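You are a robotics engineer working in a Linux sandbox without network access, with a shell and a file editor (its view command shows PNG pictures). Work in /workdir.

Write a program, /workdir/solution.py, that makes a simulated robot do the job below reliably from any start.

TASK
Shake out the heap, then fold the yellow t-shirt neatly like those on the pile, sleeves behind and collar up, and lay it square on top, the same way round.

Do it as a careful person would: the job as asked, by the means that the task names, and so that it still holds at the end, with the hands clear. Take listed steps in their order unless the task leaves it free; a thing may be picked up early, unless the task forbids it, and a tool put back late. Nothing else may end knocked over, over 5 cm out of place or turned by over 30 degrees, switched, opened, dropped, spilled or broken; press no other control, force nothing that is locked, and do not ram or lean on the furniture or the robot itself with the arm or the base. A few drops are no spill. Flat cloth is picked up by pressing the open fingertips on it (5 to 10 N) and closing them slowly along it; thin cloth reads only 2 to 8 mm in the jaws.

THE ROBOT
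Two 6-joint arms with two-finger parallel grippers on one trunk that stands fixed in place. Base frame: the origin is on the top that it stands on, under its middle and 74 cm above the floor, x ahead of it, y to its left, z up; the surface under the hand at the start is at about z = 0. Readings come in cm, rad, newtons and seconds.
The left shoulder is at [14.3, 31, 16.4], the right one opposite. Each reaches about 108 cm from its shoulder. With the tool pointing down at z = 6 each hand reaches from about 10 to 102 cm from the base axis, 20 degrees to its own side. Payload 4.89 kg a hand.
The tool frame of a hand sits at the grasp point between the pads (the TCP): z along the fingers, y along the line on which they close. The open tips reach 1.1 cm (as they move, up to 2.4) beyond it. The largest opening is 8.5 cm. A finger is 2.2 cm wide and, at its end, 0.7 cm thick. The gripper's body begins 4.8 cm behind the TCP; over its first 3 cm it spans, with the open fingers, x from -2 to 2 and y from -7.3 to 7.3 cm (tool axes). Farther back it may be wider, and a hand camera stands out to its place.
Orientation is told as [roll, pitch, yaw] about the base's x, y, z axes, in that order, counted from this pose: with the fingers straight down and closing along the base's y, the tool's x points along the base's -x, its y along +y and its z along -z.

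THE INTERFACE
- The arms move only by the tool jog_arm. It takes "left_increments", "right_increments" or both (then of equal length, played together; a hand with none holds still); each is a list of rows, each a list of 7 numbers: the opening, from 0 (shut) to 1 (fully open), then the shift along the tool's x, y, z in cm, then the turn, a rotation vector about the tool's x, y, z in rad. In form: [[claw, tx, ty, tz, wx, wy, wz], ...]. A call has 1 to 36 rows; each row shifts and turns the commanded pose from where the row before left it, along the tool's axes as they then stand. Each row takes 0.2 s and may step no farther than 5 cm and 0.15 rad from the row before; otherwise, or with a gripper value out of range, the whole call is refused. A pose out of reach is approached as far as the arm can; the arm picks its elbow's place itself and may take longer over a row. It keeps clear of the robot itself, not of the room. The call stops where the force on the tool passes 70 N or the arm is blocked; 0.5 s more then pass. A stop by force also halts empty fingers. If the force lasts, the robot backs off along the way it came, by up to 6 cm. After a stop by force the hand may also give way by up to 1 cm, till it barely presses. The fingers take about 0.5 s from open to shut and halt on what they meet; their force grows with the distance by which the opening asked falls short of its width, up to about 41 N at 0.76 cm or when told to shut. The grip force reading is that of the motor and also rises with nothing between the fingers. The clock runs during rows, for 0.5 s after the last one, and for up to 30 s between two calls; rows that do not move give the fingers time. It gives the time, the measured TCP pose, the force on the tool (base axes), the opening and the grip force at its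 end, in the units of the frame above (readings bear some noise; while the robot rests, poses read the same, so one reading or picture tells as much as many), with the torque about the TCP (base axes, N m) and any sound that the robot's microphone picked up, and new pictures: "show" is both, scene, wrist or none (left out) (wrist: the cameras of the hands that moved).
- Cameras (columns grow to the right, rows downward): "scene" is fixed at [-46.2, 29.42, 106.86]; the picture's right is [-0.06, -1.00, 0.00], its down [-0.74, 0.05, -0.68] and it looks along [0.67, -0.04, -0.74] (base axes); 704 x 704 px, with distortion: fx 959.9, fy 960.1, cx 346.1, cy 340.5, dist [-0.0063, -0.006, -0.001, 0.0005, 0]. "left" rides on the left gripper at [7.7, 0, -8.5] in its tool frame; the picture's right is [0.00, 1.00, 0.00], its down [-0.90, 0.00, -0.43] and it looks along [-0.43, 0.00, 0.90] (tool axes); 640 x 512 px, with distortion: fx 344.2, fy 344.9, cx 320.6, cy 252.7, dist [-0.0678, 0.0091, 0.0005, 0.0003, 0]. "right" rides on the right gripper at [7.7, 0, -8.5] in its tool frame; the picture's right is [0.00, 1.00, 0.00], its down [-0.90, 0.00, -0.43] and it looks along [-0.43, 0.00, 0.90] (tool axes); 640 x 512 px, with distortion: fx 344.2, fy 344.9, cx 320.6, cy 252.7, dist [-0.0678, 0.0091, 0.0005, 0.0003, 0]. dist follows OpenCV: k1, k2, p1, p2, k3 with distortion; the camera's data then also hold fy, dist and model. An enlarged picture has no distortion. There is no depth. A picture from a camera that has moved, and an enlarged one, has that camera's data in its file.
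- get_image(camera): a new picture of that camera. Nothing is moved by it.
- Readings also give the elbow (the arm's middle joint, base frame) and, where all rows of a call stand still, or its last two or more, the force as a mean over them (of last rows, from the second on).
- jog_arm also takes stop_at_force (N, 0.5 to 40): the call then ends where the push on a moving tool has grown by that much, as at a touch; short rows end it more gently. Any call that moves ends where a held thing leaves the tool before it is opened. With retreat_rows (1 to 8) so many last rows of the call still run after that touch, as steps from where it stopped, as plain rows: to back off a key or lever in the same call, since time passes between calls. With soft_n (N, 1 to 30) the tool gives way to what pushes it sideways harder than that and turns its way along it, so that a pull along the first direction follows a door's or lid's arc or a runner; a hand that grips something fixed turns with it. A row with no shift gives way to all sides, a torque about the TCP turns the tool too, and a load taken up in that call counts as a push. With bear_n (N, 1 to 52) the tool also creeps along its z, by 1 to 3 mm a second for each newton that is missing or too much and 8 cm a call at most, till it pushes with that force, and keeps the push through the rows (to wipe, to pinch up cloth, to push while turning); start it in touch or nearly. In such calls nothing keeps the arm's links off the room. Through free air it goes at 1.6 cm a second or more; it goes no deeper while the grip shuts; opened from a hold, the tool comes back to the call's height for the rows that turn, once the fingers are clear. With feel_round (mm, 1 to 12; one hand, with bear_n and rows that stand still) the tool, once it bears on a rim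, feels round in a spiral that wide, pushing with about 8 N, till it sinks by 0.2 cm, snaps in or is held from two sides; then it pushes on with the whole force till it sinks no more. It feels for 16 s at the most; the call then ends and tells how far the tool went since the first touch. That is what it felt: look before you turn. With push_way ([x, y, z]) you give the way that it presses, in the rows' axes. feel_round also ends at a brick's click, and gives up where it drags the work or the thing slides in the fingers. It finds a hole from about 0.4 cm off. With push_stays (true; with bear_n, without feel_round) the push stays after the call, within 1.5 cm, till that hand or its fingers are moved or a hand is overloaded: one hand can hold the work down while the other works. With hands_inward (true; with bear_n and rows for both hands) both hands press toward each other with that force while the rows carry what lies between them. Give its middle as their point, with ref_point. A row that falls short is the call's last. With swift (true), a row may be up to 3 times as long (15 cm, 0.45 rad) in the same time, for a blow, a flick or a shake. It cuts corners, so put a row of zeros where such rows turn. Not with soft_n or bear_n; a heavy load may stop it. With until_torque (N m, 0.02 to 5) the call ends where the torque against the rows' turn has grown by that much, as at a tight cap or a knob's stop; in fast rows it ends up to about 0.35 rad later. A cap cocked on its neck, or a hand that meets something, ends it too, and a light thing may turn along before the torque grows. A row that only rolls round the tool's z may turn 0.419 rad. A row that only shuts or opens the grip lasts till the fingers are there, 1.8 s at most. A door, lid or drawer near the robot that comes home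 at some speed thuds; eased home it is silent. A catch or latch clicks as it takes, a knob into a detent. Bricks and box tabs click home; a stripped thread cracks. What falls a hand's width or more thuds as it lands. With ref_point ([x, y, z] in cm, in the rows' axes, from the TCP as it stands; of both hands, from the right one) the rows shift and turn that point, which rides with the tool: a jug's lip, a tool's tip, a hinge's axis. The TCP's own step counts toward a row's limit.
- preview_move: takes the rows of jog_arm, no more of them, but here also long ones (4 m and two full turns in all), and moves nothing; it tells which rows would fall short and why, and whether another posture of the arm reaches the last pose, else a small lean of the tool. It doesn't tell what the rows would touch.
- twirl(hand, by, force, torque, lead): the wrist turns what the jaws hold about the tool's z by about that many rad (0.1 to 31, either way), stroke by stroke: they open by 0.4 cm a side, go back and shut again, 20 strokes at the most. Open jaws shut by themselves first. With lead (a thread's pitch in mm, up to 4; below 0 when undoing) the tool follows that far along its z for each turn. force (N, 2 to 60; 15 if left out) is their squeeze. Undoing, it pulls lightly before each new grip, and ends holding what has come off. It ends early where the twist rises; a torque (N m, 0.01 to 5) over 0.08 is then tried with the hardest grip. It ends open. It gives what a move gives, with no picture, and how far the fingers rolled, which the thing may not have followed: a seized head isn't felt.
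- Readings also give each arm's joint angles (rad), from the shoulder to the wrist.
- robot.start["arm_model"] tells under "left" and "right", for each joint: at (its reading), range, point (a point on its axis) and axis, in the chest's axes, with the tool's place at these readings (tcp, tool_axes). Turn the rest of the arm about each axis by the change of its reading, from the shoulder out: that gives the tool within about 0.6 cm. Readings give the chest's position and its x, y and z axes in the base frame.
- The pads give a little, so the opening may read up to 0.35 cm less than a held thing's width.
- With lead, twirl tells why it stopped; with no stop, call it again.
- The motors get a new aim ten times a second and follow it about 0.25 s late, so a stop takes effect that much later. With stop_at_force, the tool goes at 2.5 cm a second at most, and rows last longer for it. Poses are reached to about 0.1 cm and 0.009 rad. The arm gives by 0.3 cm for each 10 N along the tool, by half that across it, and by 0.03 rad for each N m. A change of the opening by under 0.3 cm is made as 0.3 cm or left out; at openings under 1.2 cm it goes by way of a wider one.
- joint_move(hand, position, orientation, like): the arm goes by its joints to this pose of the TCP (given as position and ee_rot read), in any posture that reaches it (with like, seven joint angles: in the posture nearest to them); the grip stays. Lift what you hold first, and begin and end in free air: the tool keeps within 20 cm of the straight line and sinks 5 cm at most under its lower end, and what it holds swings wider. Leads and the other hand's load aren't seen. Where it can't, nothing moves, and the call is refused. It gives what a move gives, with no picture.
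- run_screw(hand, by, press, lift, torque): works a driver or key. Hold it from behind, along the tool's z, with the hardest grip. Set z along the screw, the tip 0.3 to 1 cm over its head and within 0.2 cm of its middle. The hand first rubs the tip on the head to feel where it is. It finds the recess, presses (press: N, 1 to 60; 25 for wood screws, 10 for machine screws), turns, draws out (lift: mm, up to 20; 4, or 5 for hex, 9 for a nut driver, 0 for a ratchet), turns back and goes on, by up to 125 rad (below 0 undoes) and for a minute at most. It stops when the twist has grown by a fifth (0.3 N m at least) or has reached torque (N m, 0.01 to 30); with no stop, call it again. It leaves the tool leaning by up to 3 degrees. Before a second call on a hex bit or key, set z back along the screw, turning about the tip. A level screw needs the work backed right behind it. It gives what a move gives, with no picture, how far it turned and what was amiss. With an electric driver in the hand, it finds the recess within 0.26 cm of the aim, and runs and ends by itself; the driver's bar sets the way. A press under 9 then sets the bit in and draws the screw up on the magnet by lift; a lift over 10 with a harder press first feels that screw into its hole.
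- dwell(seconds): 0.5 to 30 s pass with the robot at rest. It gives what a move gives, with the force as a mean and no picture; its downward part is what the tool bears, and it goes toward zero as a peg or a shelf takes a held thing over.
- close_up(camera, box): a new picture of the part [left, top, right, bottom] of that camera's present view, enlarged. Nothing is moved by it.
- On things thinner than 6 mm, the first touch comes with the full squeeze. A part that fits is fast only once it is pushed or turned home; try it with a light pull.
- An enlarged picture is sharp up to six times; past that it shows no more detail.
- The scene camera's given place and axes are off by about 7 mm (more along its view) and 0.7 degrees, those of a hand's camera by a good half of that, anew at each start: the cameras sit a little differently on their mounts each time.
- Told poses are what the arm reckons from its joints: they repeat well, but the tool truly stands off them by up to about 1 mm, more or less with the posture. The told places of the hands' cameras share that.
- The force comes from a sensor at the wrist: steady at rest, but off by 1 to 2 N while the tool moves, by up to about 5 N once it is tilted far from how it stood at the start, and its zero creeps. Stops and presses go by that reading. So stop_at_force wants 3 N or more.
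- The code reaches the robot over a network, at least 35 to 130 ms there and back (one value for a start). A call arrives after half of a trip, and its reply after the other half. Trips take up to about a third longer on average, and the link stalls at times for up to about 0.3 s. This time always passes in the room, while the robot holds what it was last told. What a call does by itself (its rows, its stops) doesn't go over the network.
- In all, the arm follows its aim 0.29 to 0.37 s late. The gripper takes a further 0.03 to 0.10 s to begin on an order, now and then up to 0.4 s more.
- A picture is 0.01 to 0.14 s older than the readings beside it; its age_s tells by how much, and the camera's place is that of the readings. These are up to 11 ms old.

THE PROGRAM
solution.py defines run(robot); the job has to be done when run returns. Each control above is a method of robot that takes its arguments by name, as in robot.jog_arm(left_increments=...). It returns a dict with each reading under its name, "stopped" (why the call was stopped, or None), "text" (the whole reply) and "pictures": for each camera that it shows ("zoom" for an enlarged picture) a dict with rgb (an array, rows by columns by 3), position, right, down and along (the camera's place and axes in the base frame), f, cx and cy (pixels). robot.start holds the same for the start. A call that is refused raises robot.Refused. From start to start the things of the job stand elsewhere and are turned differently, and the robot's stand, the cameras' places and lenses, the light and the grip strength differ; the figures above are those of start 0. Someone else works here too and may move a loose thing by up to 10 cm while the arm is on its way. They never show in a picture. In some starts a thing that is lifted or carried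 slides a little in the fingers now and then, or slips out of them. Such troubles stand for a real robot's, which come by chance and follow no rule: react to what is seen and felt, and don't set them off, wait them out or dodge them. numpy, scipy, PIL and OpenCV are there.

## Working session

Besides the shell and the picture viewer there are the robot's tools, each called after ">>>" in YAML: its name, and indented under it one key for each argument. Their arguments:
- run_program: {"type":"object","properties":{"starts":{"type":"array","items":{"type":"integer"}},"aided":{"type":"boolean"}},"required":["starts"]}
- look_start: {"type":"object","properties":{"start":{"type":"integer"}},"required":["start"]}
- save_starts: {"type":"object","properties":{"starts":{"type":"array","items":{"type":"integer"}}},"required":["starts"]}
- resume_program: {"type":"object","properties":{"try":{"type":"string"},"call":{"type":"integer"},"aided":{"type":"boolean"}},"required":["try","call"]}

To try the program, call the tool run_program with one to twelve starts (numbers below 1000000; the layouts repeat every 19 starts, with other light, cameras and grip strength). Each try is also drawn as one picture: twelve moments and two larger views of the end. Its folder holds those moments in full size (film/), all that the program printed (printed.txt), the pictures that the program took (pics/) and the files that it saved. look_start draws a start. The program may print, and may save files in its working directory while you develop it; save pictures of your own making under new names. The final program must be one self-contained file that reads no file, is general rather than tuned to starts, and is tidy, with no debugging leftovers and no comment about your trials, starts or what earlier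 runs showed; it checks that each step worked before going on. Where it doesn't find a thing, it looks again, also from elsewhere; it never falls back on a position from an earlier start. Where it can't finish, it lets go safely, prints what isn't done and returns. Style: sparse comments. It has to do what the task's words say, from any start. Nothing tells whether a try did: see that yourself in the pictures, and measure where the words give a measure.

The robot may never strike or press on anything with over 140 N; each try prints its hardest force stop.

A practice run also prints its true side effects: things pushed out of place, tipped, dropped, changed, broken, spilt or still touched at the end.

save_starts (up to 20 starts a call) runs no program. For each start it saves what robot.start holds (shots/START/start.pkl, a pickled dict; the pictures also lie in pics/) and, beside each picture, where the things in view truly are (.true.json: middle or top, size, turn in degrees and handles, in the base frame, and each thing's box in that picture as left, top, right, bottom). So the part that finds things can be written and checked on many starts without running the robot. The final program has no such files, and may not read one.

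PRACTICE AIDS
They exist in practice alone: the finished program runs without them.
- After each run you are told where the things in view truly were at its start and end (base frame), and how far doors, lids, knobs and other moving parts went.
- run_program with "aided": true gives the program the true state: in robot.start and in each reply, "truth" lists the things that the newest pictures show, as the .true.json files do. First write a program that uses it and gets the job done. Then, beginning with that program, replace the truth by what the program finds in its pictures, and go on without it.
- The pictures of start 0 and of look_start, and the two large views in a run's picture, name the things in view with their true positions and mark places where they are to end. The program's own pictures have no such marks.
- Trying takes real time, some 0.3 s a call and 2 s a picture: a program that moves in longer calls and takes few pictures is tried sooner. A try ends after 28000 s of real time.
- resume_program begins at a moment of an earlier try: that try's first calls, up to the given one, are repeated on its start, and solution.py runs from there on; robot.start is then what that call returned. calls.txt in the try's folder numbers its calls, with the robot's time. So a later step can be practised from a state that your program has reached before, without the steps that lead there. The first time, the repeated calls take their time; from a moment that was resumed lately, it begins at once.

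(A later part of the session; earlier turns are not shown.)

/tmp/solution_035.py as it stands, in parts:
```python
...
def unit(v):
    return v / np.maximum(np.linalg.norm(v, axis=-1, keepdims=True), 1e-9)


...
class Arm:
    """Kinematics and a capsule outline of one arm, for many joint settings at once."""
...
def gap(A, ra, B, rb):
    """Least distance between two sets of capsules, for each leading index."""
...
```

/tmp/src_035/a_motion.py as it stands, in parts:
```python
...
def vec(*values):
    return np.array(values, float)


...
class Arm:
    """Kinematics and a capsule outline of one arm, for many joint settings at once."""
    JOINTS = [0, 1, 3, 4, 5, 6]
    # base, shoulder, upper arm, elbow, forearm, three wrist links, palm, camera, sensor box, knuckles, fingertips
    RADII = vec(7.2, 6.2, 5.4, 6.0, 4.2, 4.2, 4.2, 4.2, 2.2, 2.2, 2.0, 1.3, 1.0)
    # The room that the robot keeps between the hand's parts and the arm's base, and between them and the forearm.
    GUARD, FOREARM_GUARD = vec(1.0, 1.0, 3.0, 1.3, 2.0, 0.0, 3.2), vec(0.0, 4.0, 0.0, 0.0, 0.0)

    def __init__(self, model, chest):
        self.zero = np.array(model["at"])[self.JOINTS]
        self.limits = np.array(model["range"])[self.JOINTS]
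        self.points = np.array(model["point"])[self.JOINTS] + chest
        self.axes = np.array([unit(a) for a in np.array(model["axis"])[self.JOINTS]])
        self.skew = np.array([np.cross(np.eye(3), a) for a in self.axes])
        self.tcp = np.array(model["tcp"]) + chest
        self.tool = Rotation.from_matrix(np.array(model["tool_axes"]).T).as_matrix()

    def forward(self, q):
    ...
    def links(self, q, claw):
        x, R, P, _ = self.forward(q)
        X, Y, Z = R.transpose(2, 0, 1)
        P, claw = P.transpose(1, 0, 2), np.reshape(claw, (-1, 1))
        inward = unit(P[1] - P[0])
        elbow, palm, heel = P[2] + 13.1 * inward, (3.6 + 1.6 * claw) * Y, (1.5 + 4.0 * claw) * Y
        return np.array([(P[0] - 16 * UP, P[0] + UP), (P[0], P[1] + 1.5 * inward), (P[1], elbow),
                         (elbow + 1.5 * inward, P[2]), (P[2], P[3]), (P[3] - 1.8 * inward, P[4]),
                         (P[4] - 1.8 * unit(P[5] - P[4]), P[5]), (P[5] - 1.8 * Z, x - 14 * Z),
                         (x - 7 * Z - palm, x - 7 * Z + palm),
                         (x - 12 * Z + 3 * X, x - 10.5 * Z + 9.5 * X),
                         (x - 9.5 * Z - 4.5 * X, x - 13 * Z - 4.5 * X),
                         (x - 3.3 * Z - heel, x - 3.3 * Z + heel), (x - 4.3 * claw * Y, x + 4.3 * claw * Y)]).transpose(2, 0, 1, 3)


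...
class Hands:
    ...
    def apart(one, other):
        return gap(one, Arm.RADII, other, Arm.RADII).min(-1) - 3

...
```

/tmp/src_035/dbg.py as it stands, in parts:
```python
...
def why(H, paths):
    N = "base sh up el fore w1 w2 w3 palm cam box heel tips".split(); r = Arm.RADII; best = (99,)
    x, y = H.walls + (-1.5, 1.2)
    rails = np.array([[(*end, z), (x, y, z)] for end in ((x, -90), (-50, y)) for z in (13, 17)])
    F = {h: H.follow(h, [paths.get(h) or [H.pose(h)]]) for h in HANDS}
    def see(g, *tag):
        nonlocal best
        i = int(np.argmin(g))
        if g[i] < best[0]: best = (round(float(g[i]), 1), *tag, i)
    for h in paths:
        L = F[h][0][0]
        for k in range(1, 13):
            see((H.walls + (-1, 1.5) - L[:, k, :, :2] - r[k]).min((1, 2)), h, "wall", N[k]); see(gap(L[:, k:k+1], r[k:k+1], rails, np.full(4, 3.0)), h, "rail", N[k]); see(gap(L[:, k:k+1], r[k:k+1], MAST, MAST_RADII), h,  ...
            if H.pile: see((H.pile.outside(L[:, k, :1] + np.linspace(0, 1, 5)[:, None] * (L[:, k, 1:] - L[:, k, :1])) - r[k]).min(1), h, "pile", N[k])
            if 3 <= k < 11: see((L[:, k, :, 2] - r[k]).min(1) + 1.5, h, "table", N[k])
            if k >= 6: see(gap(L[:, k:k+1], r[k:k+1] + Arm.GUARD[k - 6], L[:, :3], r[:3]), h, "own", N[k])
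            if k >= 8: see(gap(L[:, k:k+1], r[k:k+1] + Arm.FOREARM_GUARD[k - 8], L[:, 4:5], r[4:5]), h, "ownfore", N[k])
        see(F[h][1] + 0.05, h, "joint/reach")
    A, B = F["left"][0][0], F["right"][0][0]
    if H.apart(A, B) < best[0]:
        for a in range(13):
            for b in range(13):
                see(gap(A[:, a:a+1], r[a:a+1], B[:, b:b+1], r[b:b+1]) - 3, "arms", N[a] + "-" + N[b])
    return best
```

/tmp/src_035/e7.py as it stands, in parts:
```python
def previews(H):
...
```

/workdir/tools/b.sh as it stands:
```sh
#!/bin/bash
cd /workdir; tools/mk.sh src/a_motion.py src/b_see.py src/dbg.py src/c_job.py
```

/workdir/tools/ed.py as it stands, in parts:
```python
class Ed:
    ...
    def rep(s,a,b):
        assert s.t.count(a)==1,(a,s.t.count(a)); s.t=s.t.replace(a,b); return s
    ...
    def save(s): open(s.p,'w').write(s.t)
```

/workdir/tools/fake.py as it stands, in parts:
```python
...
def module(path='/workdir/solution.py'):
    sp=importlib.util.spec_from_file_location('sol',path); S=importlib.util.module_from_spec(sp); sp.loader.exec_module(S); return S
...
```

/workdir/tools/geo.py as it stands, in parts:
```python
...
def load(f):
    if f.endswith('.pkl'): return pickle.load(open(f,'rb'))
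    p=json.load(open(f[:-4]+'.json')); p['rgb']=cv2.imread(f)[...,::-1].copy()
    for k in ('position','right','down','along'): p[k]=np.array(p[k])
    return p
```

```bash
cd /workdir; cat /tmp/rec.py; cat tools/lg.sh; W=200 tools/lg.sh 035_start76 | tail -70
```

```text
import sys,re,glob,pickle,os; sys.path.insert(0,'/workdir/tools')
from fake import *
S=module(); os.chdir('/tmp/fk'); S.keep=lambda *a:None; S.note=lambda *a:None
N = "base sh up el fore w1 w2 w3 palm cam box heel tips".split(); r=S.Arm.RADII
def prep(run,lay,lane,pz):
    F=Fake(S,lay); J=S.Job(F); H=J.hands
    pic=pickle.load(open(f'/workdir/runs/{run}/v01_pile.pkl','rb')); H.walls=pic['walls']; H.pile=S.Pile(S.Plan(pic,pz,H.walls).coloured()); J.lane=lane
    H.travel({"left":(S.vec(42,lane-1,50),S.tool(0,-14),1.0),"right":S.PARK["right"]})
    return F,J,H
def shape(run,f,z,H): return S.Plan(pickle.load(open(f'/workdir/runs/{run}/{f}.pkl','rb')),z,H.walls).cloth()
def report(H,paths):
    L={h:H.follow(h,[paths[h]])[0][0] for h in S.HANDS}
    for i in range(len(paths['left'])):
        A,B=L['left'][i:i+1],L['right'][i:i+1]
        G=sorted((float(S.gap(A[:,a:a+1],r[a:a+1],B[:,b:b+1],r[b:b+1])[0]),N[a],N[b]) for a in range(13) for b in range(13))[:3]
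        own={h:min((round(float(S.gap(X[:,a:a+1],r[a:a+1],X[:,b:b+1],r[b:b+1])[0]),1),N[a],N[b]) for a in range(5,13) for b in range(0,5) if a-b>2) for h,X in (('l',A),('r',B))}
        mast=[round(float(S.gap(X[:,2:],r[2:],S.MAST,S.MAST_RADII)[0]),1) for X in (A,B)]
        print(i,paths['left'][i][0].round(1),paths['right'][i][0].round(1),[(round(g,1),a,b) for g,a,b in G],own,mast)
class Stop(Exception): pass
if __name__=='__main__':
    F,J,H=prep('035_start76',0,23.5,3.6)
    sh=shape('035_start76','v07_look',1.3,H)
    def carry(ways,step=3.5):
        shut=[i for i,p in enumerate(ways['left']) if p[2]==0]
        paths=H.trace({h:w[shut[0]:shut[-1]+1] for h,w in ways.items()},step); report(H,paths); pickle.dump(paths,open('/tmp/p76.pkl','wb'))
    J.carry=carry
    J.fold_side(sh,S.Frame((11,23),S.direction(-0.5)),1)
    print('--81')
    F,J,H=prep('035_start81',5,24,5.3)
    sh=shape('035_start81','v09_look',0.6,H)
    def pinch(grips,*a,**k):
        goals={h:g.over() for h,g in grips.items()}; legs=H.route(goals); print(len(legs))
        paths=H.trace({h:[leg.get(h,(None,)) for leg in legs] for h in S.HANDS},9,.3); report(H,paths); pickle.dump(paths,open('/tmp/p81.pkl','wb'))
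    J.pinch=pinch; J.take_pair(sh)
    print('--78')
    F,J,H=prep('035_start78',2,24,5)
    sh=shape('035_start78','v08_look',0.6,H); J.take_pair(sh)
    go=H.go
    def go2(ways,step=4.8):
        paths=H.trace(ways,step); report(H,paths); pickle.dump(paths,open('/tmp/p78.pkl','wb')); raise Stop
    H.go=go2
    try: J.lay_across()
    except Stop: pass
#!/bin/bash
for d in "$@"; do echo "== $d"; grep -v "choose\|truth\|^left_\|^right_\|^left $\|^right\|^rig\|^left$\|  v[0-9][0-9]_pile\|_heap" runs/$d/printed.txt | sed 's/np.float64//g; s/array//g; s/ F\[/F[/g; s/, /,/g' | cut -c1-${W:-150}; done
[2502|132] trouble l[23.7,43.0,3.1]F[0.0,2.6,1.2] w0.23 r[55.0,36.4,2.9]F[-2.7,-0.1,2.6] w0.32
  v08_look area 1155
    neck fits [0.56,0.9,0.83]
    pairs [([[58.1,38.1],[11.5,18.2]],(50.7)),([[58.1,38.1],[13.6,14.3]],(50.5)),([[11.2,28.4],[58.8,16.0]],(49.2)),([[16.0,37.2],[58.8,16.0]],(47.7))]
[2734|148] pinched l[56.0,35.8,2.8]F[-1.5,-2.8,7.9] w0.36 r[14.4,18.6,2.8]F[1.9,5.6,12.0] w0.32
stopped: stopped in row 6 (right hand): the force on the tool changed by as much as was asked; the commanded pose now lies on the row's line,as far along as t
[2892|155] taut l[44.1,37.4,49.7]F[0.9,-5.7,-1.8] w0.36 r[44.0,-11.0,49.8]F[-0.5,5.8,0.1] w0.29
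[2969|160] across l[53.4,40.8,3.6]F[-0.2,-5.8,0.5] w0.32 r[53.4,-6.9,3.6]F[-2.6,3.3,1.3] w0.23
  v09_look area 905
    neck fits [0.93,0.6,0.72]
    pairs [([[50.5,43.0],[32.4,-3.9]],(50.2)),([[35.5,34.6],[56.0,-5.8]],(45.3))]
[3061|174] pinched l[51.3,40.7,2.4]F[-2.0,-3.2,6.0] w0.4 r[34.7,-2.6,2.6]F[-0.2,0.7,7.5] w0.4
[3229|181] taut l[43.9,37.4,49.7]F[0.6,-2.6,-1.4] w0.4 r[44.0,-17.2,49.9]F[-0.8,2.7,0.3] w0.4
[3329|186] across l[53.5,40.6,3.5]F[0.4,-4.4,-1.3] w0.4 r[53.4,-13.0,3.5]F[-2.3,1.4,1.1] w0.4
  v10_look area 633
    neck fits [1.09,0.87,0.86]
    pairs [([[53.8,42.2],[41.5,-3.7]],(47.5))]
[3487|203] pinched l[54.8,40.3,2.6]F[-4.9,0.1,9.6] w0.4 r[44.0,-2.8,2.7]F[0.3,0.7,8.3] w0.76
stopped: stopped in row 10 (right hand): the force on the tool changed by as much as was asked; the commanded pose now lies on the row's line,as far along as 
[3589|211] taut l[43.8,37.1,49.5]F[0.2,-4.1,-1.2] w0.43 r[44.1,-15.2,49.9]F[-0.6,4.9,-0.1] w0.4
[3675|216] across l[53.5,40.7,3.5]F[0.4,-6.7,-0.3] w0.43 r[53.5,-10.7,3.6]F[-2.8,4.5,1.5] w0.4
  v11_look area 519
    pairs [([[55.3,41.4],[59.0,-3.3]],(44.9))]
[3823|230] pinched l[55.2,39.2,2.6]F[-2.2,-2.6,9.2] w0.4 r[55.7,-2.0,3.8]F[-1.6,1.3,7.9] w0.43
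stopped: stopped in row 4 (right hand): the force on the tool changed by as much as was asked; the commanded pose now lies on the row's line,as far along as t
[3932|235] taut l[43.9,37.3,49.6]F[0.8,-5.2,-1.3] w0.4 r[44.4,-6.2,49.9]F[-0.6,5.3,0.1] w0.4
[4065|241] across l[53.5,40.8,3.5]F[0.4,-6.8,-0.9] w0.4 r[53.4,-2.0,3.8]F[-3.5,4.7,7.3] w0.36
  v12_look area 580
    pairs [([[56.6,38.3],[41.4,-4.8]],(45.8))]
[4308|264] pinched l[55.3,35.6,2.9]F[0.8,-4.7,7.6] w0.79 r[43.8,-3.9,2.7]F[0.0,1.1,9.2] w0.72
stopped: stopped in row 8 (right hand): the force on the tool changed by as much as was asked; the commanded pose now lies on the row's line,as far along as t
[4442|271] taut l[44.5,37.5,49.8]F[0.5,-3.2,-1.1] w0.4 r[44.0,-8.8,49.8]F[-0.7,3.9,0.0] w0.43
[4557|276] across l[53.4,40.6,3.4]F[0.2,-3.9,-0.3] w0.36 r[53.5,-4.9,3.6]F[-2.5,1.5,1.4] w0.43
  v13_look area 517
    pairs []
[4764|293] pinched l[52.3,39.5,2.6]F[0.6,-1.9,7.7] w0.85 r[38.1,-21.9,37.9]F[0.4,0.2,0.3] w4.25
[4927|304] laid l[47.0,37.1,3.6]F[0.7,-1.3,1.1] w0.76 r[38.1,-22.0,37.9]F[0.4,0.3,0.3] w4.25
  v14_line area 510
[5034|314] pinched l[47.0,37.0,3.6]F[0.3,-0.9,0.7] w0.76 r[53.6,-4.7,2.9]F[-1.5,0.4,8.2] w0.52
    length 42.6
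[5152|328] laid l[32.2,32.1,58.0]F[0.2,-0.6,-0.2] w4.28 r[52.0,-23.9,3.5]F[0.0,1.6,2.9] w0.52
  v15_line area 503
[5289|342] pinched l[43.2,22.0,2.7]F[0.3,-0.3,8.5] w0.76 r[52.0,-23.9,3.5]F[-0.3,1.6,2.7] w0.52
    length 46.7
stopped: stopped in row 6 (right hand): the force on the tool changed by as much as was asked; the commanded pose now lies on the row's line,as far along as t
[5361|348] taut l[43.9,37.5,49.7]F[0.2,-3.8,-1.1] w0.43 r[44.0,-13.3,49.9]F[-0.8,3.8,0.6] w0.52
[5460|353] across l[53.4,40.6,3.5]F[-0.3,-5.4,-0.7] w0.43 r[53.4,-9.4,3.6]F[-2.4,2.1,3.2] w0.52
  v16_look area 786
    neck fits [1.01,0.8,0.71]
    pairs [([[53.4,41.2],[44.2,-10.1]],(52.2))]
[5615|372] pinched l[54.6,39.5,2.7]F[2.9,0.8,10.3] w0.72 r[46.2,-8.6,2.7]F[0.7,-0.9,8.0] w0.79
stopped: stopped in row 7 (right hand): the force on the tool changed by as much as was asked; the commanded pose now lies on the row's line,as far along as t
[5677|379] taut l[44.7,37.6,49.6]F[0.3,-3.7,-1.2] w0.49 r[44.1,-16.3,49.9]F[-0.6,4.4,0.3] w0.52
[5745|384] across l[53.5,40.5,3.6]F[-0.1,-6.3,-0.2] w0.49 r[53.4,-12.3,3.6]F[-2.4,4.4,2.2] w0.49
  v17_look area 638
    neck fits [1.06,0.84,0.73]
    pairs []
[5844|397] pinched l[53.4,41.2,2.6]F[-1.7,-1.8,8.1] w0.52 r[38.0,-21.9,38.0]F[0.0,1.0,0.1] w4.28
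[5975|409] laid l[47.1,37.0,3.5]F[-0.4,-1.0,0.9] w0.49 r[38.0,-21.9,38.0]F[0.0,0.7,0.0] w4.28
  v18_line area 458
[6139|422] pinched l[47.0,37.1,3.6]F[-0.4,-1.3,1.1] w0.49 r[54.6,-10.5,3.1]F[-2.3,-0.7,8.2] w0.68
    length 48.6
stopped: stopped in row 6 (right hand): the force on the tool changed by as much as was asked; the commanded pose now lies on the row's line,as far along as t
[6212|429] taut l[44.2,37.3,49.9]F[-0.3,-4.6,-1.2] w0.49 r[44.1,-15.2,50.0]F[-0.8,4.5,-0.2] w0.68
[6284|435] across l[53.5,40.8,3.5]F[-0.3,-6.9,0.1] w0.49 r[53.3,-11.0,3.6]F[-2.6,3.2,4.8] w0.68
  v19_look area 798
    neck fits [0.46,0.33,0.68]
Trying again: enough
[6318|440] trouble l[42.0,22.9,50.0]F[-0.5,0.9,0.9] w8.51 r[38.0,-22.0,38.1]F[0.3,0.9,0.3] w4.28
Not done: the shirt is not folded on the pile,because enough
```

```bash
cd /workdir; cat > /tmp/cal3.py <<'E'
import sys,pickle,itertools; sys.path.insert(0,'/workdir/tools')
from fake import *
S=module('/tmp/solution_035.py')
rows=pickle.load(open('/tmp/cal.pkl','rb'))
stop=np.array([bool(x['pv']) and 'other arm' in x['pv'][0] for x in rows]); ok=np.array([not x['pv'] for x in rows])
print(stop.sum(),ok.sum())
def pts(F):
    x,R,P,_=F; x,R,P=x[0],R[0],P[0]; Z=R[:,2]; inw=S.unit(P[1]-P[0])
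    d={f'P{i}':P[i] for i in range(1,6)}; d['E']=P[2]+13.1*inw
    for k in (0,5,10,15): d[f'x{k}']=x-k*Z
    return d
A=[pts(x['F'][0]) for x in rows]; B=[pts(x['F'][1]) for x in rows]
print([np.linalg.norm(A[0][f'P{i}']-A[0][f'P{i+1}']).round(1) for i in range(1,5)],np.linalg.norm(A[0]['P5']-A[0]['x0']))
segs=[('P1','P2'),('P1','E'),('P2','P3'),('P2','P4'),('P2','P5'),('P3','P4'),('P4','P5'),('P3','P5'),('P5','x0'),('P5','x5'),('P5','x10'),('P4','x0'),('P4','x10'),('P2','P2'),('P3','P3'),('P4','P4'),('P5','P5')]
def arr(A): return np.array([[(a[i],a[j]) for i,j in segs] for a in A])
a,b=arr(A),arr(B); z=np.zeros(1); n=len(segs)
D=np.array([[S.gap(a[:,i:i+1],z,b[:,j:j+1],z) for j in range(n)] for i in range(n)]).transpose(2,0,1)
D=np.minimum(D,D.transpose(0,2,1))
left=stop.copy()
for it in range(8):
    m=np.sort(D[ok],0)[0]
    c=((D[left]<m+0.3)).sum(0)*np.triu(np.ones((n,n)))
    o=np.argsort(-c.ravel())[:5]
    for i,j in zip(*np.unravel_index(o,c.shape)): print('  ',segs[i],segs[j],int(c[i,j]),m[i,j].round(1),np.sort(D[left][:,i,j])[:int(c[i,j])+2].round(1).tolist()[:40])
    i,j=np.unravel_index(o[0],c.shape); left&=~(D[:,i,j]<m[i,j]+.3); print(left.sum())
    if left.sum()<2: break
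E
python /tmp/cal3.py; python - <<'E'
import pickle,collections
rows=pickle.load(open('/tmp/cal.pkl','rb'))
print(collections.Counter(x['pv'] and x['pv'][0] for x in rows))
E
```

```text
78 142
[np.float64(44.5), np.float64(39.2), np.float64(12.7), np.float64(14.2)] 14.200007042251778
   ('P2', 'P3') ('P4', 'x0') 6 11.4 [10.1, 10.7, 11.0, 11.1, 11.1, 11.4, 12.1, 12.4]
   ('P4', 'x0') ('P3', 'P3') 6 11.4 [10.1, 10.7, 11.0, 11.1, 11.1, 11.4, 12.1, 12.4]
   ('P3', 'P4') ('P4', 'x0') 6 11.4 [10.1, 10.7, 11.0, 11.1, 11.1, 11.4, 12.1, 12.4]
   ('P2', 'P3') ('P4', 'x10') 5 11.4 [10.5, 11.0, 11.0, 11.1, 11.4, 12.1, 12.4]
   ('P2', 'P3') ('P4', 'P4') 5 11.4 [11.0, 11.0, 11.1, 11.2, 11.4, 12.1, 12.4]
72
   ('P2', 'P4') ('P2', 'P4') 2 13.1 [12.4, 13.4, 13.6, 13.8]
   ('P1', 'P2') ('P4', 'x0') 2 12.1 [10.7, 12.1, 13.3, 13.7]
   ('P1', 'P2') ('P5', 'x0') 2 12.2 [10.7, 12.1, 13.3, 13.7]
   ('P2', 'P4') ('P4', 'P4') 2 13.1 [12.4, 13.4, 13.6, 13.8]
   ('P4', 'P4') ('P4', 'P4') 2 15.1 [13.6, 15.1, 16.0, 16.0]
70
   ('P1', 'P2') ('P4', 'x0') 2 12.1 [10.7, 12.1, 13.3, 13.7]
   ('P1', 'P2') ('P5', 'x0') 2 12.2 [10.7, 12.1, 13.3, 13.7]
   ('P4', 'P4') ('P4', 'P4') 2 15.1 [13.6, 15.1, 16.0, 16.0]
   ('P1', 'P2') ('P1', 'P2') 1 55.1 [50.1, 57.0, 57.1]
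   ('P2', 'P2') ('P3', 'P3') 1 35.4 [32.0, 36.7, 37.5]
68
   ('P4', 'P4') ('P4', 'P4') 2 15.1 [13.6, 15.1, 16.0, 16.0]
   ('P1', 'P2') ('P1', 'P2') 1 55.1 [50.1, 57.0, 57.1]
   ('P2', 'P2') ('P2', 'P2') 1 58.2 [51.0, 65.1, 65.5]
   ('P2', 'P3') ('P2', 'P2') 1 35.4 [32.0, 36.7, 37.5]
   ('P1', 'P2') ('P1', 'E') 1 45.2 [38.0, 48.0, 48.6]
66
   ('P1', 'P2') ('P1', 'P2') 1 55.1 [50.1, 58.9, 59.3]
   ('P2', 'P3') ('P2', 'P2') 1 35.4 [32.0, 36.7, 37.5]
   ('P2', 'P2') ('P2', 'P2') 1 58.2 [51.0, 65.1, 66.7]
   ('P2', 'P2') ('P3', 'P3') 1 35.4 [32.0, 36.7, 37.5]
   ('P1', 'P2') ('P1', 'E') 1 45.2 [38.0, 52.3, 53.5]
65
   ('P2', 'P3') ('P2', 'P2') 1 35.4 [32.0, 36.7, 37.5]
   ('P2', 'P2') ('P3', 'P3') 1 35.4 [32.0, 36.7, 37.5]
   ('P1', 'E') ('P2', 'P3') 1 24.2 [21.4, 25.4, 27.2]
   ('P1', 'E') ('P3', 'P3') 1 24.2 [21.4, 25.4, 27.2]
   ('P5', 'P5') ('P5', 'x0') 0 11.2 [12.2, 12.8]
64
   ('P1', 'P2') ('P1', 'P2') 0 55.1 [58.9, 59.3]
   ('P1', 'P2') ('P1', 'E') 0 45.2 [52.3, 53.6]
   ('P1', 'P2') ('P2', 'P3') 0 27.3 [30.3, 32.3]
   ('P1', 'P2') ('P2', 'P4') 0 16.8 [23.6, 25.7]
   ('P1', 'P2') ('P2', 'P5') 0 14.0 [16.2, 16.9]
64
   ('P1', 'P2') ('P1', 'P2') 0 55.1 [58.9, 59.3]
   ('P1', 'P2') ('P1', 'E') 0 45.2 [52.3, 53.6]
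   ('P1', 'P2') ('P2', 'P3') 0 27.3 [30.3, 32.3]
   ('P1', 'P2') ('P2', 'P4') 0 16.8 [23.6, 25.7]
   ('P1', 'P2') ('P2', 'P5') 0 14.0 [16.2, 16.9]
64
Counter({None: 142, 'the arm would meet the other arm': 78})
```

```bash
cd /workdir; cat > /tmp/cal4.py <<'E'
import sys,pickle,itertools; sys.path.insert(0,'/workdir/tools')
from fake import *
from scipy.optimize import differential_evolution
S=module('/tmp/solution_035.py')
rows=pickle.load(open('/tmp/cal.pkl','rb'))
N = "base sh up el fore w1 w2 w3 palm cam box heel tips".split(); r=S.Arm.RADII
stop=np.array([x['short']>0.5 for x in rows]); ok=np.array([not x['pv'] for x in rows])
G=np.array([x['G'] for x in rows]); G=np.minimum(G,G.transpose(0,2,1))
# pairwise view
for a in range(2,13):
  for b in range(a,13):
    m=G[ok,a,b].min(); s=np.sort(G[stop,a,b]); 
    if (s<m+0.5).sum()>1 or a in(5,6,7): print(N[a],N[b],'ok',np.sort(G[ok,a,b])[:5].round(1),'stop',s[:12].round(1))
print(np.sort([x['short'] for x in rows if x['short']>.5]))
E
python /tmp/cal4.py
```

```text
up tips ok [4.5 4.8 5.2 6.3 6.4] stop [ 3.8  4.8  4.9  5.4  5.6  7.7  7.9  9.1  9.1  9.5  9.9 11. ]
el fore ok [18.4 19.7 19.9 20.  20.2] stop [10.3 16.6 16.7 16.8 17.7 17.9 18.8 19.5 19.5 20.8 20.9 21.9]
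el w1 ok [10.5 10.9 10.9 10.9 11.1] stop [ 8.4  8.7  9.9 10.8 11.3 12.2 12.6 12.9 13.  13.2 13.3 13.3]
el w2 ok [ 9.8  9.9 10.1 10.2 10.8] stop [ 7.7  8.3  9.9 10.2 10.6 11.6 12.1 12.1 12.4 12.4 12.6 12.6]
el w3 ok [12.5 13.7 14.2 14.8 14.8] stop [ 9.4 10.1 11.8 11.9 12.  12.1 12.8 13.3 15.1 15.8 17.4 17.5]
el palm ok [19.3 21.5 21.7 21.9 22.5] stop [16.8 19.6 20.5 21.8 21.8 22.3 22.7 23.1 24.2 24.5 25.7 26. ]
el heel ok [23.7 25.6 25.7 26.1 26.8] stop [21.1 24.  25.2 26.2 26.2 26.7 27.2 27.6 27.6 28.9 29.1 29.7]
el tips ok [27.4 28.8 28.9 29.5 29.7] stop [24.7 27.4 29.1 29.5 29.6 29.8 30.2 30.8 31.  31.8 32.7 32.9]
fore w1 ok [3.  3.3 3.9 3.9 4.4] stop [ 2.6  2.6  2.8  3.   3.7  4.   4.6  5.1  5.6  7.   8.6 10.8]
fore w2 ok [2.5 2.7 3.1 3.5 3.7] stop [2.2 2.4 2.5 2.8 3.3 3.4 3.4 5.1 5.5 6.9 7.1 8.2]
w1 w1 ok [2.  2.4 2.7 2.8 2.9] stop [2.2 2.4 2.5 2.6 3.3 3.6 3.6 4.8 5.2 5.2 6.5 6.7]
w1 w2 ok [0.8 1.3 1.7 1.7 1.8] stop [1.9 2.  2.  2.2 2.4 2.5 2.5 2.7 2.9 3.3 3.6 3.9]
w1 w3 ok [0.7 0.8 1.2 1.2 1.3] stop [1.3 1.4 2.1 2.7 3.2 3.3 3.6 3.7 4.  4.3 4.3 4.5]
w1 palm ok [0.7 0.8 2.4 2.8 2.9] stop [ 3.1  4.8  6.8  7.   8.7  9.   9.1  9.2  9.4  9.4 10.1 10.1]
w1 cam ok [0.9 1.1 1.3 1.4 1.5] stop [2.5 3.9 6.9 7.  7.4 7.5 7.5 7.6 7.9 7.9 8.1 8.2]
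w1 box ok [1.  1.1 1.3 1.3 1.4] stop [3.8 3.9 4.5 5.3 5.5 6.5 6.6 6.7 6.8 6.9 7.  7.9]
w1 heel ok [2.4 2.7 4.6 5.4 6.2] stop [ 4.5  8.9 10.4 11.2 11.6 12.7 13.3 13.3 13.3 13.5 13.8 14.3]
w1 tips ok [5.2 5.6 6.8 7.3 8.7] stop [ 6.6 12.5 13.7 13.9 15.5 15.8 16.  16.8 16.9 17.1 17.4 17.9]
w2 w2 ok [0.7 1.2 1.4 1.5 1.6] stop [2.1 2.4 2.5 3.2 3.6 3.8 3.8 3.8 4.  4.1 4.2 4.3]
w2 w3 ok [0.5 0.5 0.7 1.  1.1] stop [1.2 1.4 1.7 2.5 2.9 3.  3.  3.2 3.2 3.3 3.6 3.6]
w2 palm ok [0.5 0.6 0.7 1.2 1.2] stop [3.2 3.5 3.9 4.7 4.7 4.9 5.1 5.2 5.2 5.9 6.  6.6]
w2 cam ok [0.6 0.6 0.7 0.7 0.8] stop [2.8 3.5 3.5 4.6 5.2 6.  6.1 6.4 6.8 6.9 7.  7.2]
w2 box ok [0.8 0.8 0.8 1.  1. ] stop [1.7 2.1 2.4 2.9 3.6 3.7 4.9 5.4 5.8 6.  6.  6.1]
w2 heel ok [2.1 2.1 2.9 3.8 3.9] stop [5.7 6.  6.1 6.3 6.7 6.9 7.6 8.4 8.5 8.7 9.1 9.2]
w2 tips ok [4.3 4.6 5.1 6.1 6.4] stop [ 7.   7.3  8.2  8.9  9.1  9.6  9.8 10.7 10.9 11.7 11.7 11.9]
w3 w3 ok [2.4 2.8 3.1 3.4 3.8] stop [3.6 3.8 4.7 4.8 4.8 5.3 5.7 5.8 6.1 6.1 6.4 6.5]
w3 palm ok [1.1 1.5 1.9 2.2 2.2] stop [2.7 2.8 2.9 3.8 4.5 4.8 4.8 5.2 5.3 6.5 7.1 7.5]
w3 cam ok [0.6 0.6 0.7 0.8 1.2] stop [2.6 2.9 3.  3.5 4.8 5.8 5.9 6.  6.3 6.9 6.9 7. ]
w3 box ok [1.6 1.8 1.9 2.  2. ] stop [1.8 3.  3.2 4.  4.9 4.9 6.1 6.4 7.  7.1 7.2 7.2]
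w3 heel ok [2.9 3.7 3.8 3.9 4.2] stop [5.2 5.3 5.8 5.9 6.  6.2 7.6 8.5 8.7 8.8 9.  9.2]
w3 tips ok [5.  6.1 6.4 6.4 6.4] stop [ 6.4  6.4  8.2  8.6  8.9  9.   9.6 10.6 10.9 11.7 11.9 12.2]
[ 0.6  0.7  0.7  0.7  0.7  0.8  0.9  0.9  1.1  1.1  1.3  1.3  1.4  1.5
  1.6  1.6  1.6  1.7  1.8  1.9  2.   2.1  2.2  2.3  2.4  2.4  2.5  2.5
  2.5  2.5  2.6  2.6  2.6  2.7  2.7  2.8  2.9  3.1  3.1  3.1  3.3  3.3
  3.5  3.5  3.6  3.6  3.7  3.8  3.9  4.1  4.6  4.7  4.8  4.9  4.9  5.3
  5.4  5.8  6.9  7.6  7.7  7.7  7.8  8.1  8.2  8.5  8.6  8.7  9.3 13.6
 13.8]
```

```bash
cd /workdir; python - <<'E'
import pickle,numpy as np
np.set_printoptions(precision=2,suppress=True)
s=pickle.load(open('shots/14/start.pkl','rb'))
m=s['arm_model']['right']
for k,v in m.items(): print(k,np.array(v))
import glob
out,model=pickle.load(open(sorted(glob.glob('runs/037_*/previews.dat'))[0],'rb'))
print(np.array(model['right']['point']),np.array(model['right']['tcp']))
E
```

```text
at [0.72 0.15 0.   1.49 1.63 1.57 0.72]
range [[-2.97  2.97]
 [-1.66  1.95]
 [ 0.    0.  ]
 [ 0.03  2.86]
 [-1.15  4.76]
 [-2.97  2.97]
 [-3.05  3.05]]
point [[  6.   -42.     0.  ]
 [ -3.14 -31.66   0.  ]
 [ -3.14 -31.66   0.  ]
 [ 10.18 -37.37  42.05]
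 [ 39.49 -11.45  39.65]
 [ 31.08  -1.94  39.65]
 [ 38.57   4.69  29.65]]
axis [[ 0.    0.    1.  ]
 [-0.66  0.75  0.  ]
 [ 0.    0.    0.  ]
 [-0.66  0.75  0.  ]
 [ 0.66 -0.75  0.  ]
 [-0.75 -0.66 -0.  ]
 [ 0.    0.   -1.  ]]
slides [False False False False False False False]
tcp [38.58  4.69 15.45]
tool_axes [[-1.  0. -0.]
 [ 0.  1.  0.]
 [ 0.  0. -1.]]
[[  6.   -42.     0.  ]
 [ -1.45 -30.38   0.  ]
 [ -1.45 -30.38   0.  ]
 [ 13.38 -36.44  41.49]
 [ 45.93 -15.58  35.06]
 [ 39.08  -4.89  35.06]
 [ 47.52   0.52  25.07]] [47.53  0.53 10.87]
```

```bash
cd /workdir; cat > /tmp/cal5.py <<'E'
import sys,pickle,itertools,collections; sys.path.insert(0,'/workdir/tools')
from fake import *
S=module('/tmp/solution_035.py')
rows=pickle.load(open('/tmp/cal.pkl','rb'))
N = "base sh up el fore w1 w2 w3 palm cam box heel tips".split(); r=S.Arm.RADII
stop=np.array([x['short']>0.5 for x in rows]); ok=np.array([not x['pv'] for x in rows])
def fix(L,F):
    x,R,P,_=F; Z=R[0][:,2]; P=P[0]; W=P[5]-10*Z; L=L.copy()
    L[6]=(P[4]-1.8*S.unit(W-P[4]),W); L[7]=(W-1.8*Z,x[0]-14*Z); return L
A=np.array([fix(x['A'],x['F'][0]) for x in rows]); B=np.array([fix(x['B'],x['F'][1]) for x in rows])
G=np.array([[S.gap(A[:,a:a+1],r[a:a+1],B[:,b:b+1],r[b:b+1]) for b in range(13)] for a in range(13)]).transpose(2,0,1)
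G=np.minimum(G,G.transpose(0,2,1))
g=G.min((1,2))
print('stop',np.sort(g[stop]).round(1)); print('ok',np.sort(g[ok]).round(1)[:80])
D=collections.defaultdict(lambda:[[],[]])
for k in range(len(rows)):
    i=np.unravel_index(G[k].argmin(),(13,13)); 
    if stop[k] or ok[k]: D[N[i[0]],N[i[1]]][int(stop[k])].append(round(float(g[k]),1))
for p,(a,b) in sorted(D.items(),key=lambda t:-len(t[1][0])-len(t[1][1]))[:32]: print(p,'ok',len(a),np.sort(a)[:6].tolist(),'stop',np.sort(b).tolist())
E
python /tmp/cal5.py
```

```text
stop [-0.5 -0.4 -0.4 -0.4 -0.4 -0.4 -0.4 -0.3 -0.3 -0.3 -0.3 -0.2 -0.1 -0.1
 -0.1 -0.1 -0.  -0.   0.   0.1  0.1  0.1  0.1  0.1  0.1  0.1  0.2  0.2
  0.2  0.3  0.3  0.3  0.3  0.3  0.3  0.3  0.3  0.3  0.4  0.4  0.4  0.5
  0.5  0.5  0.5  0.6  0.6  1.5  1.6  1.8  2.   2.   2.3  2.3  2.4  2.5
  2.5  2.5  2.6  2.8  2.8  2.9  3.   3.1  3.3  3.7  4.   4.2  4.4  4.5
  5. ]
ok [-0.9 -0.8 -0.5 -0.5 -0.4 -0.4 -0.4 -0.3 -0.1 -0.1  0.   0.   0.2  0.2
  0.2  0.2  0.3  0.3  0.3  0.4  0.4  0.4  0.5  0.5  0.5  0.5  0.5  0.5
  0.6  0.6  0.6  0.6  0.6  0.7  0.7  0.7  0.7  0.7  0.7  0.7  0.7  0.8
  0.8  0.8  0.9  0.9  0.9  0.9  0.9  0.9  1.   1.   1.   1.   1.1  1.1
  1.1  1.1  1.1  1.1  1.1  1.1  1.2  1.2  1.2  1.2  1.2  1.2  1.2  1.2
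  1.3  1.3  1.3  1.3  1.3  1.3  1.3  1.3  1.3  1.4]
('w2', 'w3') ok 28 [-0.5, -0.5, -0.4, -0.1, -0.1, 0.0] stop [-0.5, -0.4, -0.4, -0.4, -0.4, -0.4, -0.4, -0.3, -0.3, -0.2, -0.1, -0.1, -0.1, 0.1, 0.1, 0.1, 0.1, 0.2, 0.2, 0.2, 0.3, 0.3, 0.3, 0.3, 0.3, 0.5, 0.6, 1.5, 3.1]
('w3', 'w3') ok 8 [-0.4, 0.2, 0.3, 0.5, 0.5, 1.0] stop [0.0, -0.0, -0.0, 0.1, 0.1, 0.3, 0.3, 0.3, 0.3, 0.4, 0.4, 0.5, 0.5, 0.5, 0.6]
('up', 'cam') ok 19 [0.6, 0.8, 0.9, 1.1, 1.1, 1.2] stop [3.3, 4.0]
('w2', 'box') ok 20 [0.4, 0.5, 0.6, 0.7, 0.9, 1.0] stop []
('w3', 'cam') ok 18 [-0.9, -0.8, 0.2, 0.4, 0.6, 0.7] stop [-0.3, 0.1]
('w2', 'cam') ok 13 [0.2, 0.2, 0.6, 0.7, 0.7, 1.1] stop []
('w3', 'box') ok 9 [-0.4, 0.6, 0.8, 0.9, 1.2, 1.4] stop [-0.1]
('w3', 'palm') ok 8 [1.1, 1.4, 1.5, 1.8, 1.9, 2.1] stop [0.4]
('w1', 'w2') ok 4 [1.3, 1.3, 1.9, 2.0] stop [2.0, 2.4, 2.8]
('up', 'w3') ok 3 [-0.3, 0.4, 1.0] stop [-0.3, 1.8, 2.5, 5.0]
('up', 'palm') ok 1 [1.6] stop [2.0, 2.6, 3.0]
('el', 'w3') ok 0 [] stop [3.7, 4.2, 4.4, 4.5]
('fore', 'w3') ok 1 [2.3] stop [1.6, 2.9]
('sh', 'cam') ok 3 [1.2, 1.3, 2.0] stop []
('w2', 'palm') ok 3 [0.3, 0.7, 0.7] stop []
('w1', 'cam') ok 2 [0.9, 1.8] stop []
('sh', 'palm') ok 0 [] stop [2.5]
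('up', 'w2') ok 1 [1.8] stop []
('up', 'box') ok 0 [] stop [2.8]
('sh', 'heel') ok 0 [] stop [2.3]
('fore', 'w2') ok 0 [] stop [2.3]
('cam', 'heel') ok 1 [3.5] stop []
('sh', 'tips') ok 0 [] stop [2.5]
```

```bash
cd /workdir; grep -h "^pile" runs/035_start{81,83,85}/printed.txt | head -12; cat tools/looks.py tools/mont.py tools/ends.py tools/mk.sh
python - <<'E'
import sys; sys.path.insert(0,'tools')
from ed import Ed
e=Ed('a_motion.py')
e.rep('''        elbow, palm, heel = P[2] + 13.1 * inward, (3.6 + 1.6 * claw) * Y, (1.5 + 4.0 * claw) * Y
''','''        elbow, wrist, palm, heel = P[2] + 13.1 * inward, P[5] - 10 * Z, (3.6 + 1.6 * claw) * Y, (1.5 + 4.0 * claw) * Y
''')
e.rep('''(P[4] - 1.8 * unit(P[5] - P[4]), P[5]), (P[5] - 1.8 * Z, x - 14 * Z),''','''(P[4] - 1.0 * unit(wrist - P[4]), wrist), (wrist - 1.8 * Z, x - 14 * Z),''')
e.rep('''    GUARD, FOREARM_GUARD = vec(1.0, 1.0, 3.0, 1.3, 2.0, 0.0, 3.2), vec(0.0, 4.0, 0.0, 0.0, 0.0)
''','''    GUARD, FOREARM_GUARD = vec(1.0, 1.0, 3.0, 1.3, 2.0, 0.0, 3.2), vec(0.0, 4.0, 0.0, 0.0, 0.0)
    # The room that it keeps between each part and the other arm.
    BERTH = vec(2.5, 2.5, 3.3, 3.8, 2.3, 2.0, 0.5, 0.5, 0.8, 0.8, 0.8, 1.0, 1.0)
''')
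e.rep('''        return gap(one, Arm.RADII, other, Arm.RADII).min(-1) - 3''','''        return gap(one, Arm.RADII + Arm.BERTH, other, Arm.RADII + Arm.BERTH).min(-1)''')
e.save()
d=Ed('dbg.py'); d.rep('''see(gap(A[:, a:a+1], r[a:a+1], B[:, b:b+1], r[b:b+1]) - 3, "arms"''','''see(gap(A[:, a:a+1], r[a:a+1], B[:, b:b+1], r[b:b+1]) - Arm.BERTH[a] - Arm.BERTH[b], "arms"'''); d.save()
E
tools/b.sh
cat >> /tmp/cal5.py <<'E'
Bt=np.array([2.5, 2.5, 3.3, 3.8, 2.3, 2.0, 0.5, 0.5, 0.8, 0.8, 0.8, 1.0, 1.0])
g=(G-Bt[:,None]-Bt).min((1,2)); print('with berth: stop',np.sort(g[stop]).round(1)[-15:],'ok',np.percentile(g[ok],[0,25,50,75,100]).round(1))
E
python /tmp/cal5.py | tail -2
```

```text
pile [ 20.6 -13.8] 14.7 [23.9 21.4  5.3]
pile [ 14.4 -22.2] -8.5 [23.5 21.3  6.7]
pile [ 14.3 -22.1] -7.9 [23.5 21.2  6.7]
pile [ 14.3 -20.7] -5.2 [23.6 21.2  5.5]
pile [ 14.2 -20.7] -4.2 [23.6 21.1  5.5]
import sys,glob,cv2,numpy as np; sys.path.insert(0,'/workdir/tools')
from mont import mont
n=int(sys.argv[1]); ims=[];labs=[]
for r in sys.argv[2:]:
    fs=sorted(glob.glob(f'/workdir/runs/{r}/v*_look.png'))[-n:]
    for f in fs:
        ims.append(cv2.imread(f)[10:360,20:440]); labs.append(r[-7:]+' '+f[-12:-9])
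    for k in range(n-len(fs)): ims.append(np.zeros((350,420,3),np.uint8)); labs.append('')
mont(ims,'/workdir/view/looks.png',n,min(420,2000//n),labs)
import sys,cv2,numpy as np
def mont(files,out,cols=4,w=400,labels=None):
    ims=[]
    for i,f in enumerate(files):
        im=cv2.imread(f) if isinstance(f,str) else f
        s=w/im.shape[1]
        im=cv2.resize(im,None,fx=s,fy=s,interpolation=cv2.INTER_AREA)
        lab=labels[i] if labels else (f[-28:] if isinstance(f,str) else str(i))
        cv2.putText(im,lab,(3,14),0,0.45,(0,0,0),3);cv2.putText(im,lab,(3,14),0,0.45,(255,255,255),1)
        ims.append(im)
    h=max(i.shape[0] for i in ims)
    rows=(len(ims)+cols-1)//cols
    M=np.zeros((rows*h,cols*w,3),np.uint8)
    for i,im in enumerate(ims):
        M[i//cols*h:i//cols*h+im.shape[0],i%cols*w:i%cols*w+im.shape[1]]=im[:,:w]
    cv2.imwrite(out,M)
if __name__=='__main__':
    mont(sys.argv[4:],sys.argv[1],int(sys.argv[2]),int(sys.argv[3]))
import sys, glob, pickle; sys.path.insert(0,'/workdir/tools')
from geo import *
import re
from mont import mont
ims=[]; labs=[]
for r in sys.argv[1:]:
    fs=sorted(glob.glob(r+'/v*_end.pkl'))
    if not fs: continue
    txt=open(r+'/printed.txt').read()
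    m=re.findall(r'^pile \[ *([-\d.]+) +([-\d.]+) *\] ([-\d.]+)',txt,re.M)[-1]; cx,cy,ang=map(float,m)
    for f in fs[-1:]:
        res=18
        im=ortho(load(f),cx-18,cx+18,cy-18,cy+18,res,7.6,grid=False).astype(np.float32)
        im=np.clip(im*(215/max(np.percentile(im,97),1)),0,255).astype(np.uint8)
        c=im.shape[0]/2
        im=cv2.warpAffine(im,cv2.getRotationMatrix2D((c,c),-ang,1),im.shape[:2])
        for d,col in ((0,(255,0,255)),(1.5,(0,160,0))):
            cv2.rectangle(im,(int(c-(10.75+d)*res),int(c-(12.2+d-0.3)*res)),(int(c+(10.75+d)*res),int(c+(12.2+d-0.3)*res)),col,1)
        ims.append(im); labs.append(r)
mont(ims,'/workdir/view/ends.png',min(3,len(ims)),600,labs)
#!/bin/bash
cd /workdir; cat "$@" > solution.py; python3 -m py_compile solution.py
with berth: stop [-0.6 -0.6 -0.6 -0.6 -0.5 -0.5 -0.5 -0.4 -0.4 -0.1 -0.1  0.1  0.1  0.2
  1.2] ok [-4.1 -1.8 -1.  -0.2  1.7]
```

```bash
cd /workdir; sed -i 's/^GUESS=.*/GUESS={5:((20.6,-13.8),14.7),7:((14.4,-22.2),-8.2),9:((14.3,-20.7),-4.8)}/' tools/dry.py; (python tools/dry.py -q 0 1 2 3 4 5 6 7 8 9 > /tmp/d1.txt 2>&1 &) ; python tools/dry.py -q 10 11 12 13 14 15 16 17 18 > /tmp/d2.txt 2>&1; sleep 15; cat /tmp/d1.txt /tmp/d2.txt | cut -c1-150 | grep -v "^@[0-9]* survey \(walls\|pile\)\|stack pile\|lies folded"
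```

```text
===== 0
@79 fold_side     choose: room 0.8 cost 3.6
@79 fold_side   tight 0.9 (0.9, 'left', 'pile', 'heel', 2)
@140 check_stack lane 24.0 time 144 cpu 10
===== 1
@92 fold_side     choose: room 0.7 cost 3.9
@139 check_stack lane 20.3 time 143 cpu 9
===== 2
@141 check_stack lane 24.0 time 144 cpu 6
===== 3
@92 fold_side     choose: room 0.7 cost 3.8
@92 fold_side   tight 1.0 (1.0, 'left', 'own', 'cam', 0)
@140 check_stack lane 20.2 time 143 cpu 10
===== 4
@92 fold_side     choose: room 0.9 cost 3.6
@139 check_stack lane 18.5 time 142 cpu 9
===== 5
@139 check_stack lane 24.0 time 143 cpu 8
===== 6
@140 check_stack lane 22.2 time 143 cpu 10
===== 7
@79 fold_side   tight 1.0 (1.0, 'left', 'wall', 'el', 6)
@79 fold_side   tight travel 1.0 (1.0, 'left', 'wall', 'el', 0)
@92 fold_side     choose: room 0.9 cost 3.6
@140 check_stack lane 18.5 time 143 cpu 9
===== 8
@92 fold_side     choose: room 0.8 cost 3.8
@139 check_stack lane 19.7 time 143 cpu 11
===== 9
@92 fold_side     choose: room 0.9 cost 3.5
@139 check_stack lane 18.5 time 144 cpu 9
===== 10
@91 fold_side     choose: room 0.9 cost 3.5
@91 fold_side   tight 1.0 (1.0, 'left', 'own', 'cam', 0)
@139 check_stack lane 18.5 time 143 cpu 10
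===== 11
@78 fold_side   tight 1.0 (1.0, 'left', 'wall', 'el', 6)
@78 fold_side   tight travel 1.0 (1.0, 'left', 'wall', 'el', 0)
@91 fold_side     choose: room 0.9 cost 3.6
@139 check_stack lane 18.5 time 142 cpu 10
===== 12
@91 fold_side     choose: room 0.9 cost 3.6
@138 check_stack lane 18.5 time 142 cpu 8
===== 13
@94 fold_side     choose: room 0.9 cost 3.6
@141 check_stack lane 18.5 time 144 cpu 9
===== 14
@92 fold_side     choose: room 0.9 cost 3.6
@116 stack   tight 0.6 (0.6, 'left', 'wall', 'el', 3)
@138 check_stack   tight travel 0.6 (0.6, 'left', 'wall', 'el', 0)
@138 check_stack lane 18.5 time 143 cpu 9
===== 15
@92 fold_side     choose: room 0.9 cost 3.6
@139 check_stack lane 18.5 time 142 cpu 9
===== 16
@92 fold_side     choose: room 0.9 cost 3.6
@140 check_stack lane 18.5 time 143 cpu 10
===== 17
@79 fold_side   tight 1.0 (1.0, 'left', 'wall', 'el', 6)
@79 fold_side   tight travel 1.0 (1.0, 'left', 'wall', 'el', 0)
@92 fold_side     choose: room 0.9 cost 3.6
@139 check_stack lane 18.5 time 142 cpu 9
===== 18
@78 fold_side   tight 1.0 (1.0, 'left', 'wall', 'el', 6)
@78 fold_side   tight travel 1.0 (1.0, 'left', 'wall', 'el', 0)
@91 fold_side     choose: room 0.8 cost 3.4
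@91 fold_side   tight 0.9 (0.9, 'left', 'own', 'cam', 0)
@138 check_stack lane 18.6 time 143 cpu 11
```

```bash
cd /workdir; python tools/looks.py 9 035_start76 035_start78 035_start81 035_start80 035_start85; python -c "
import cv2; print(cv2.imread('view/looks.png').shape)"
```

```text
(925, 1998, 3)
```

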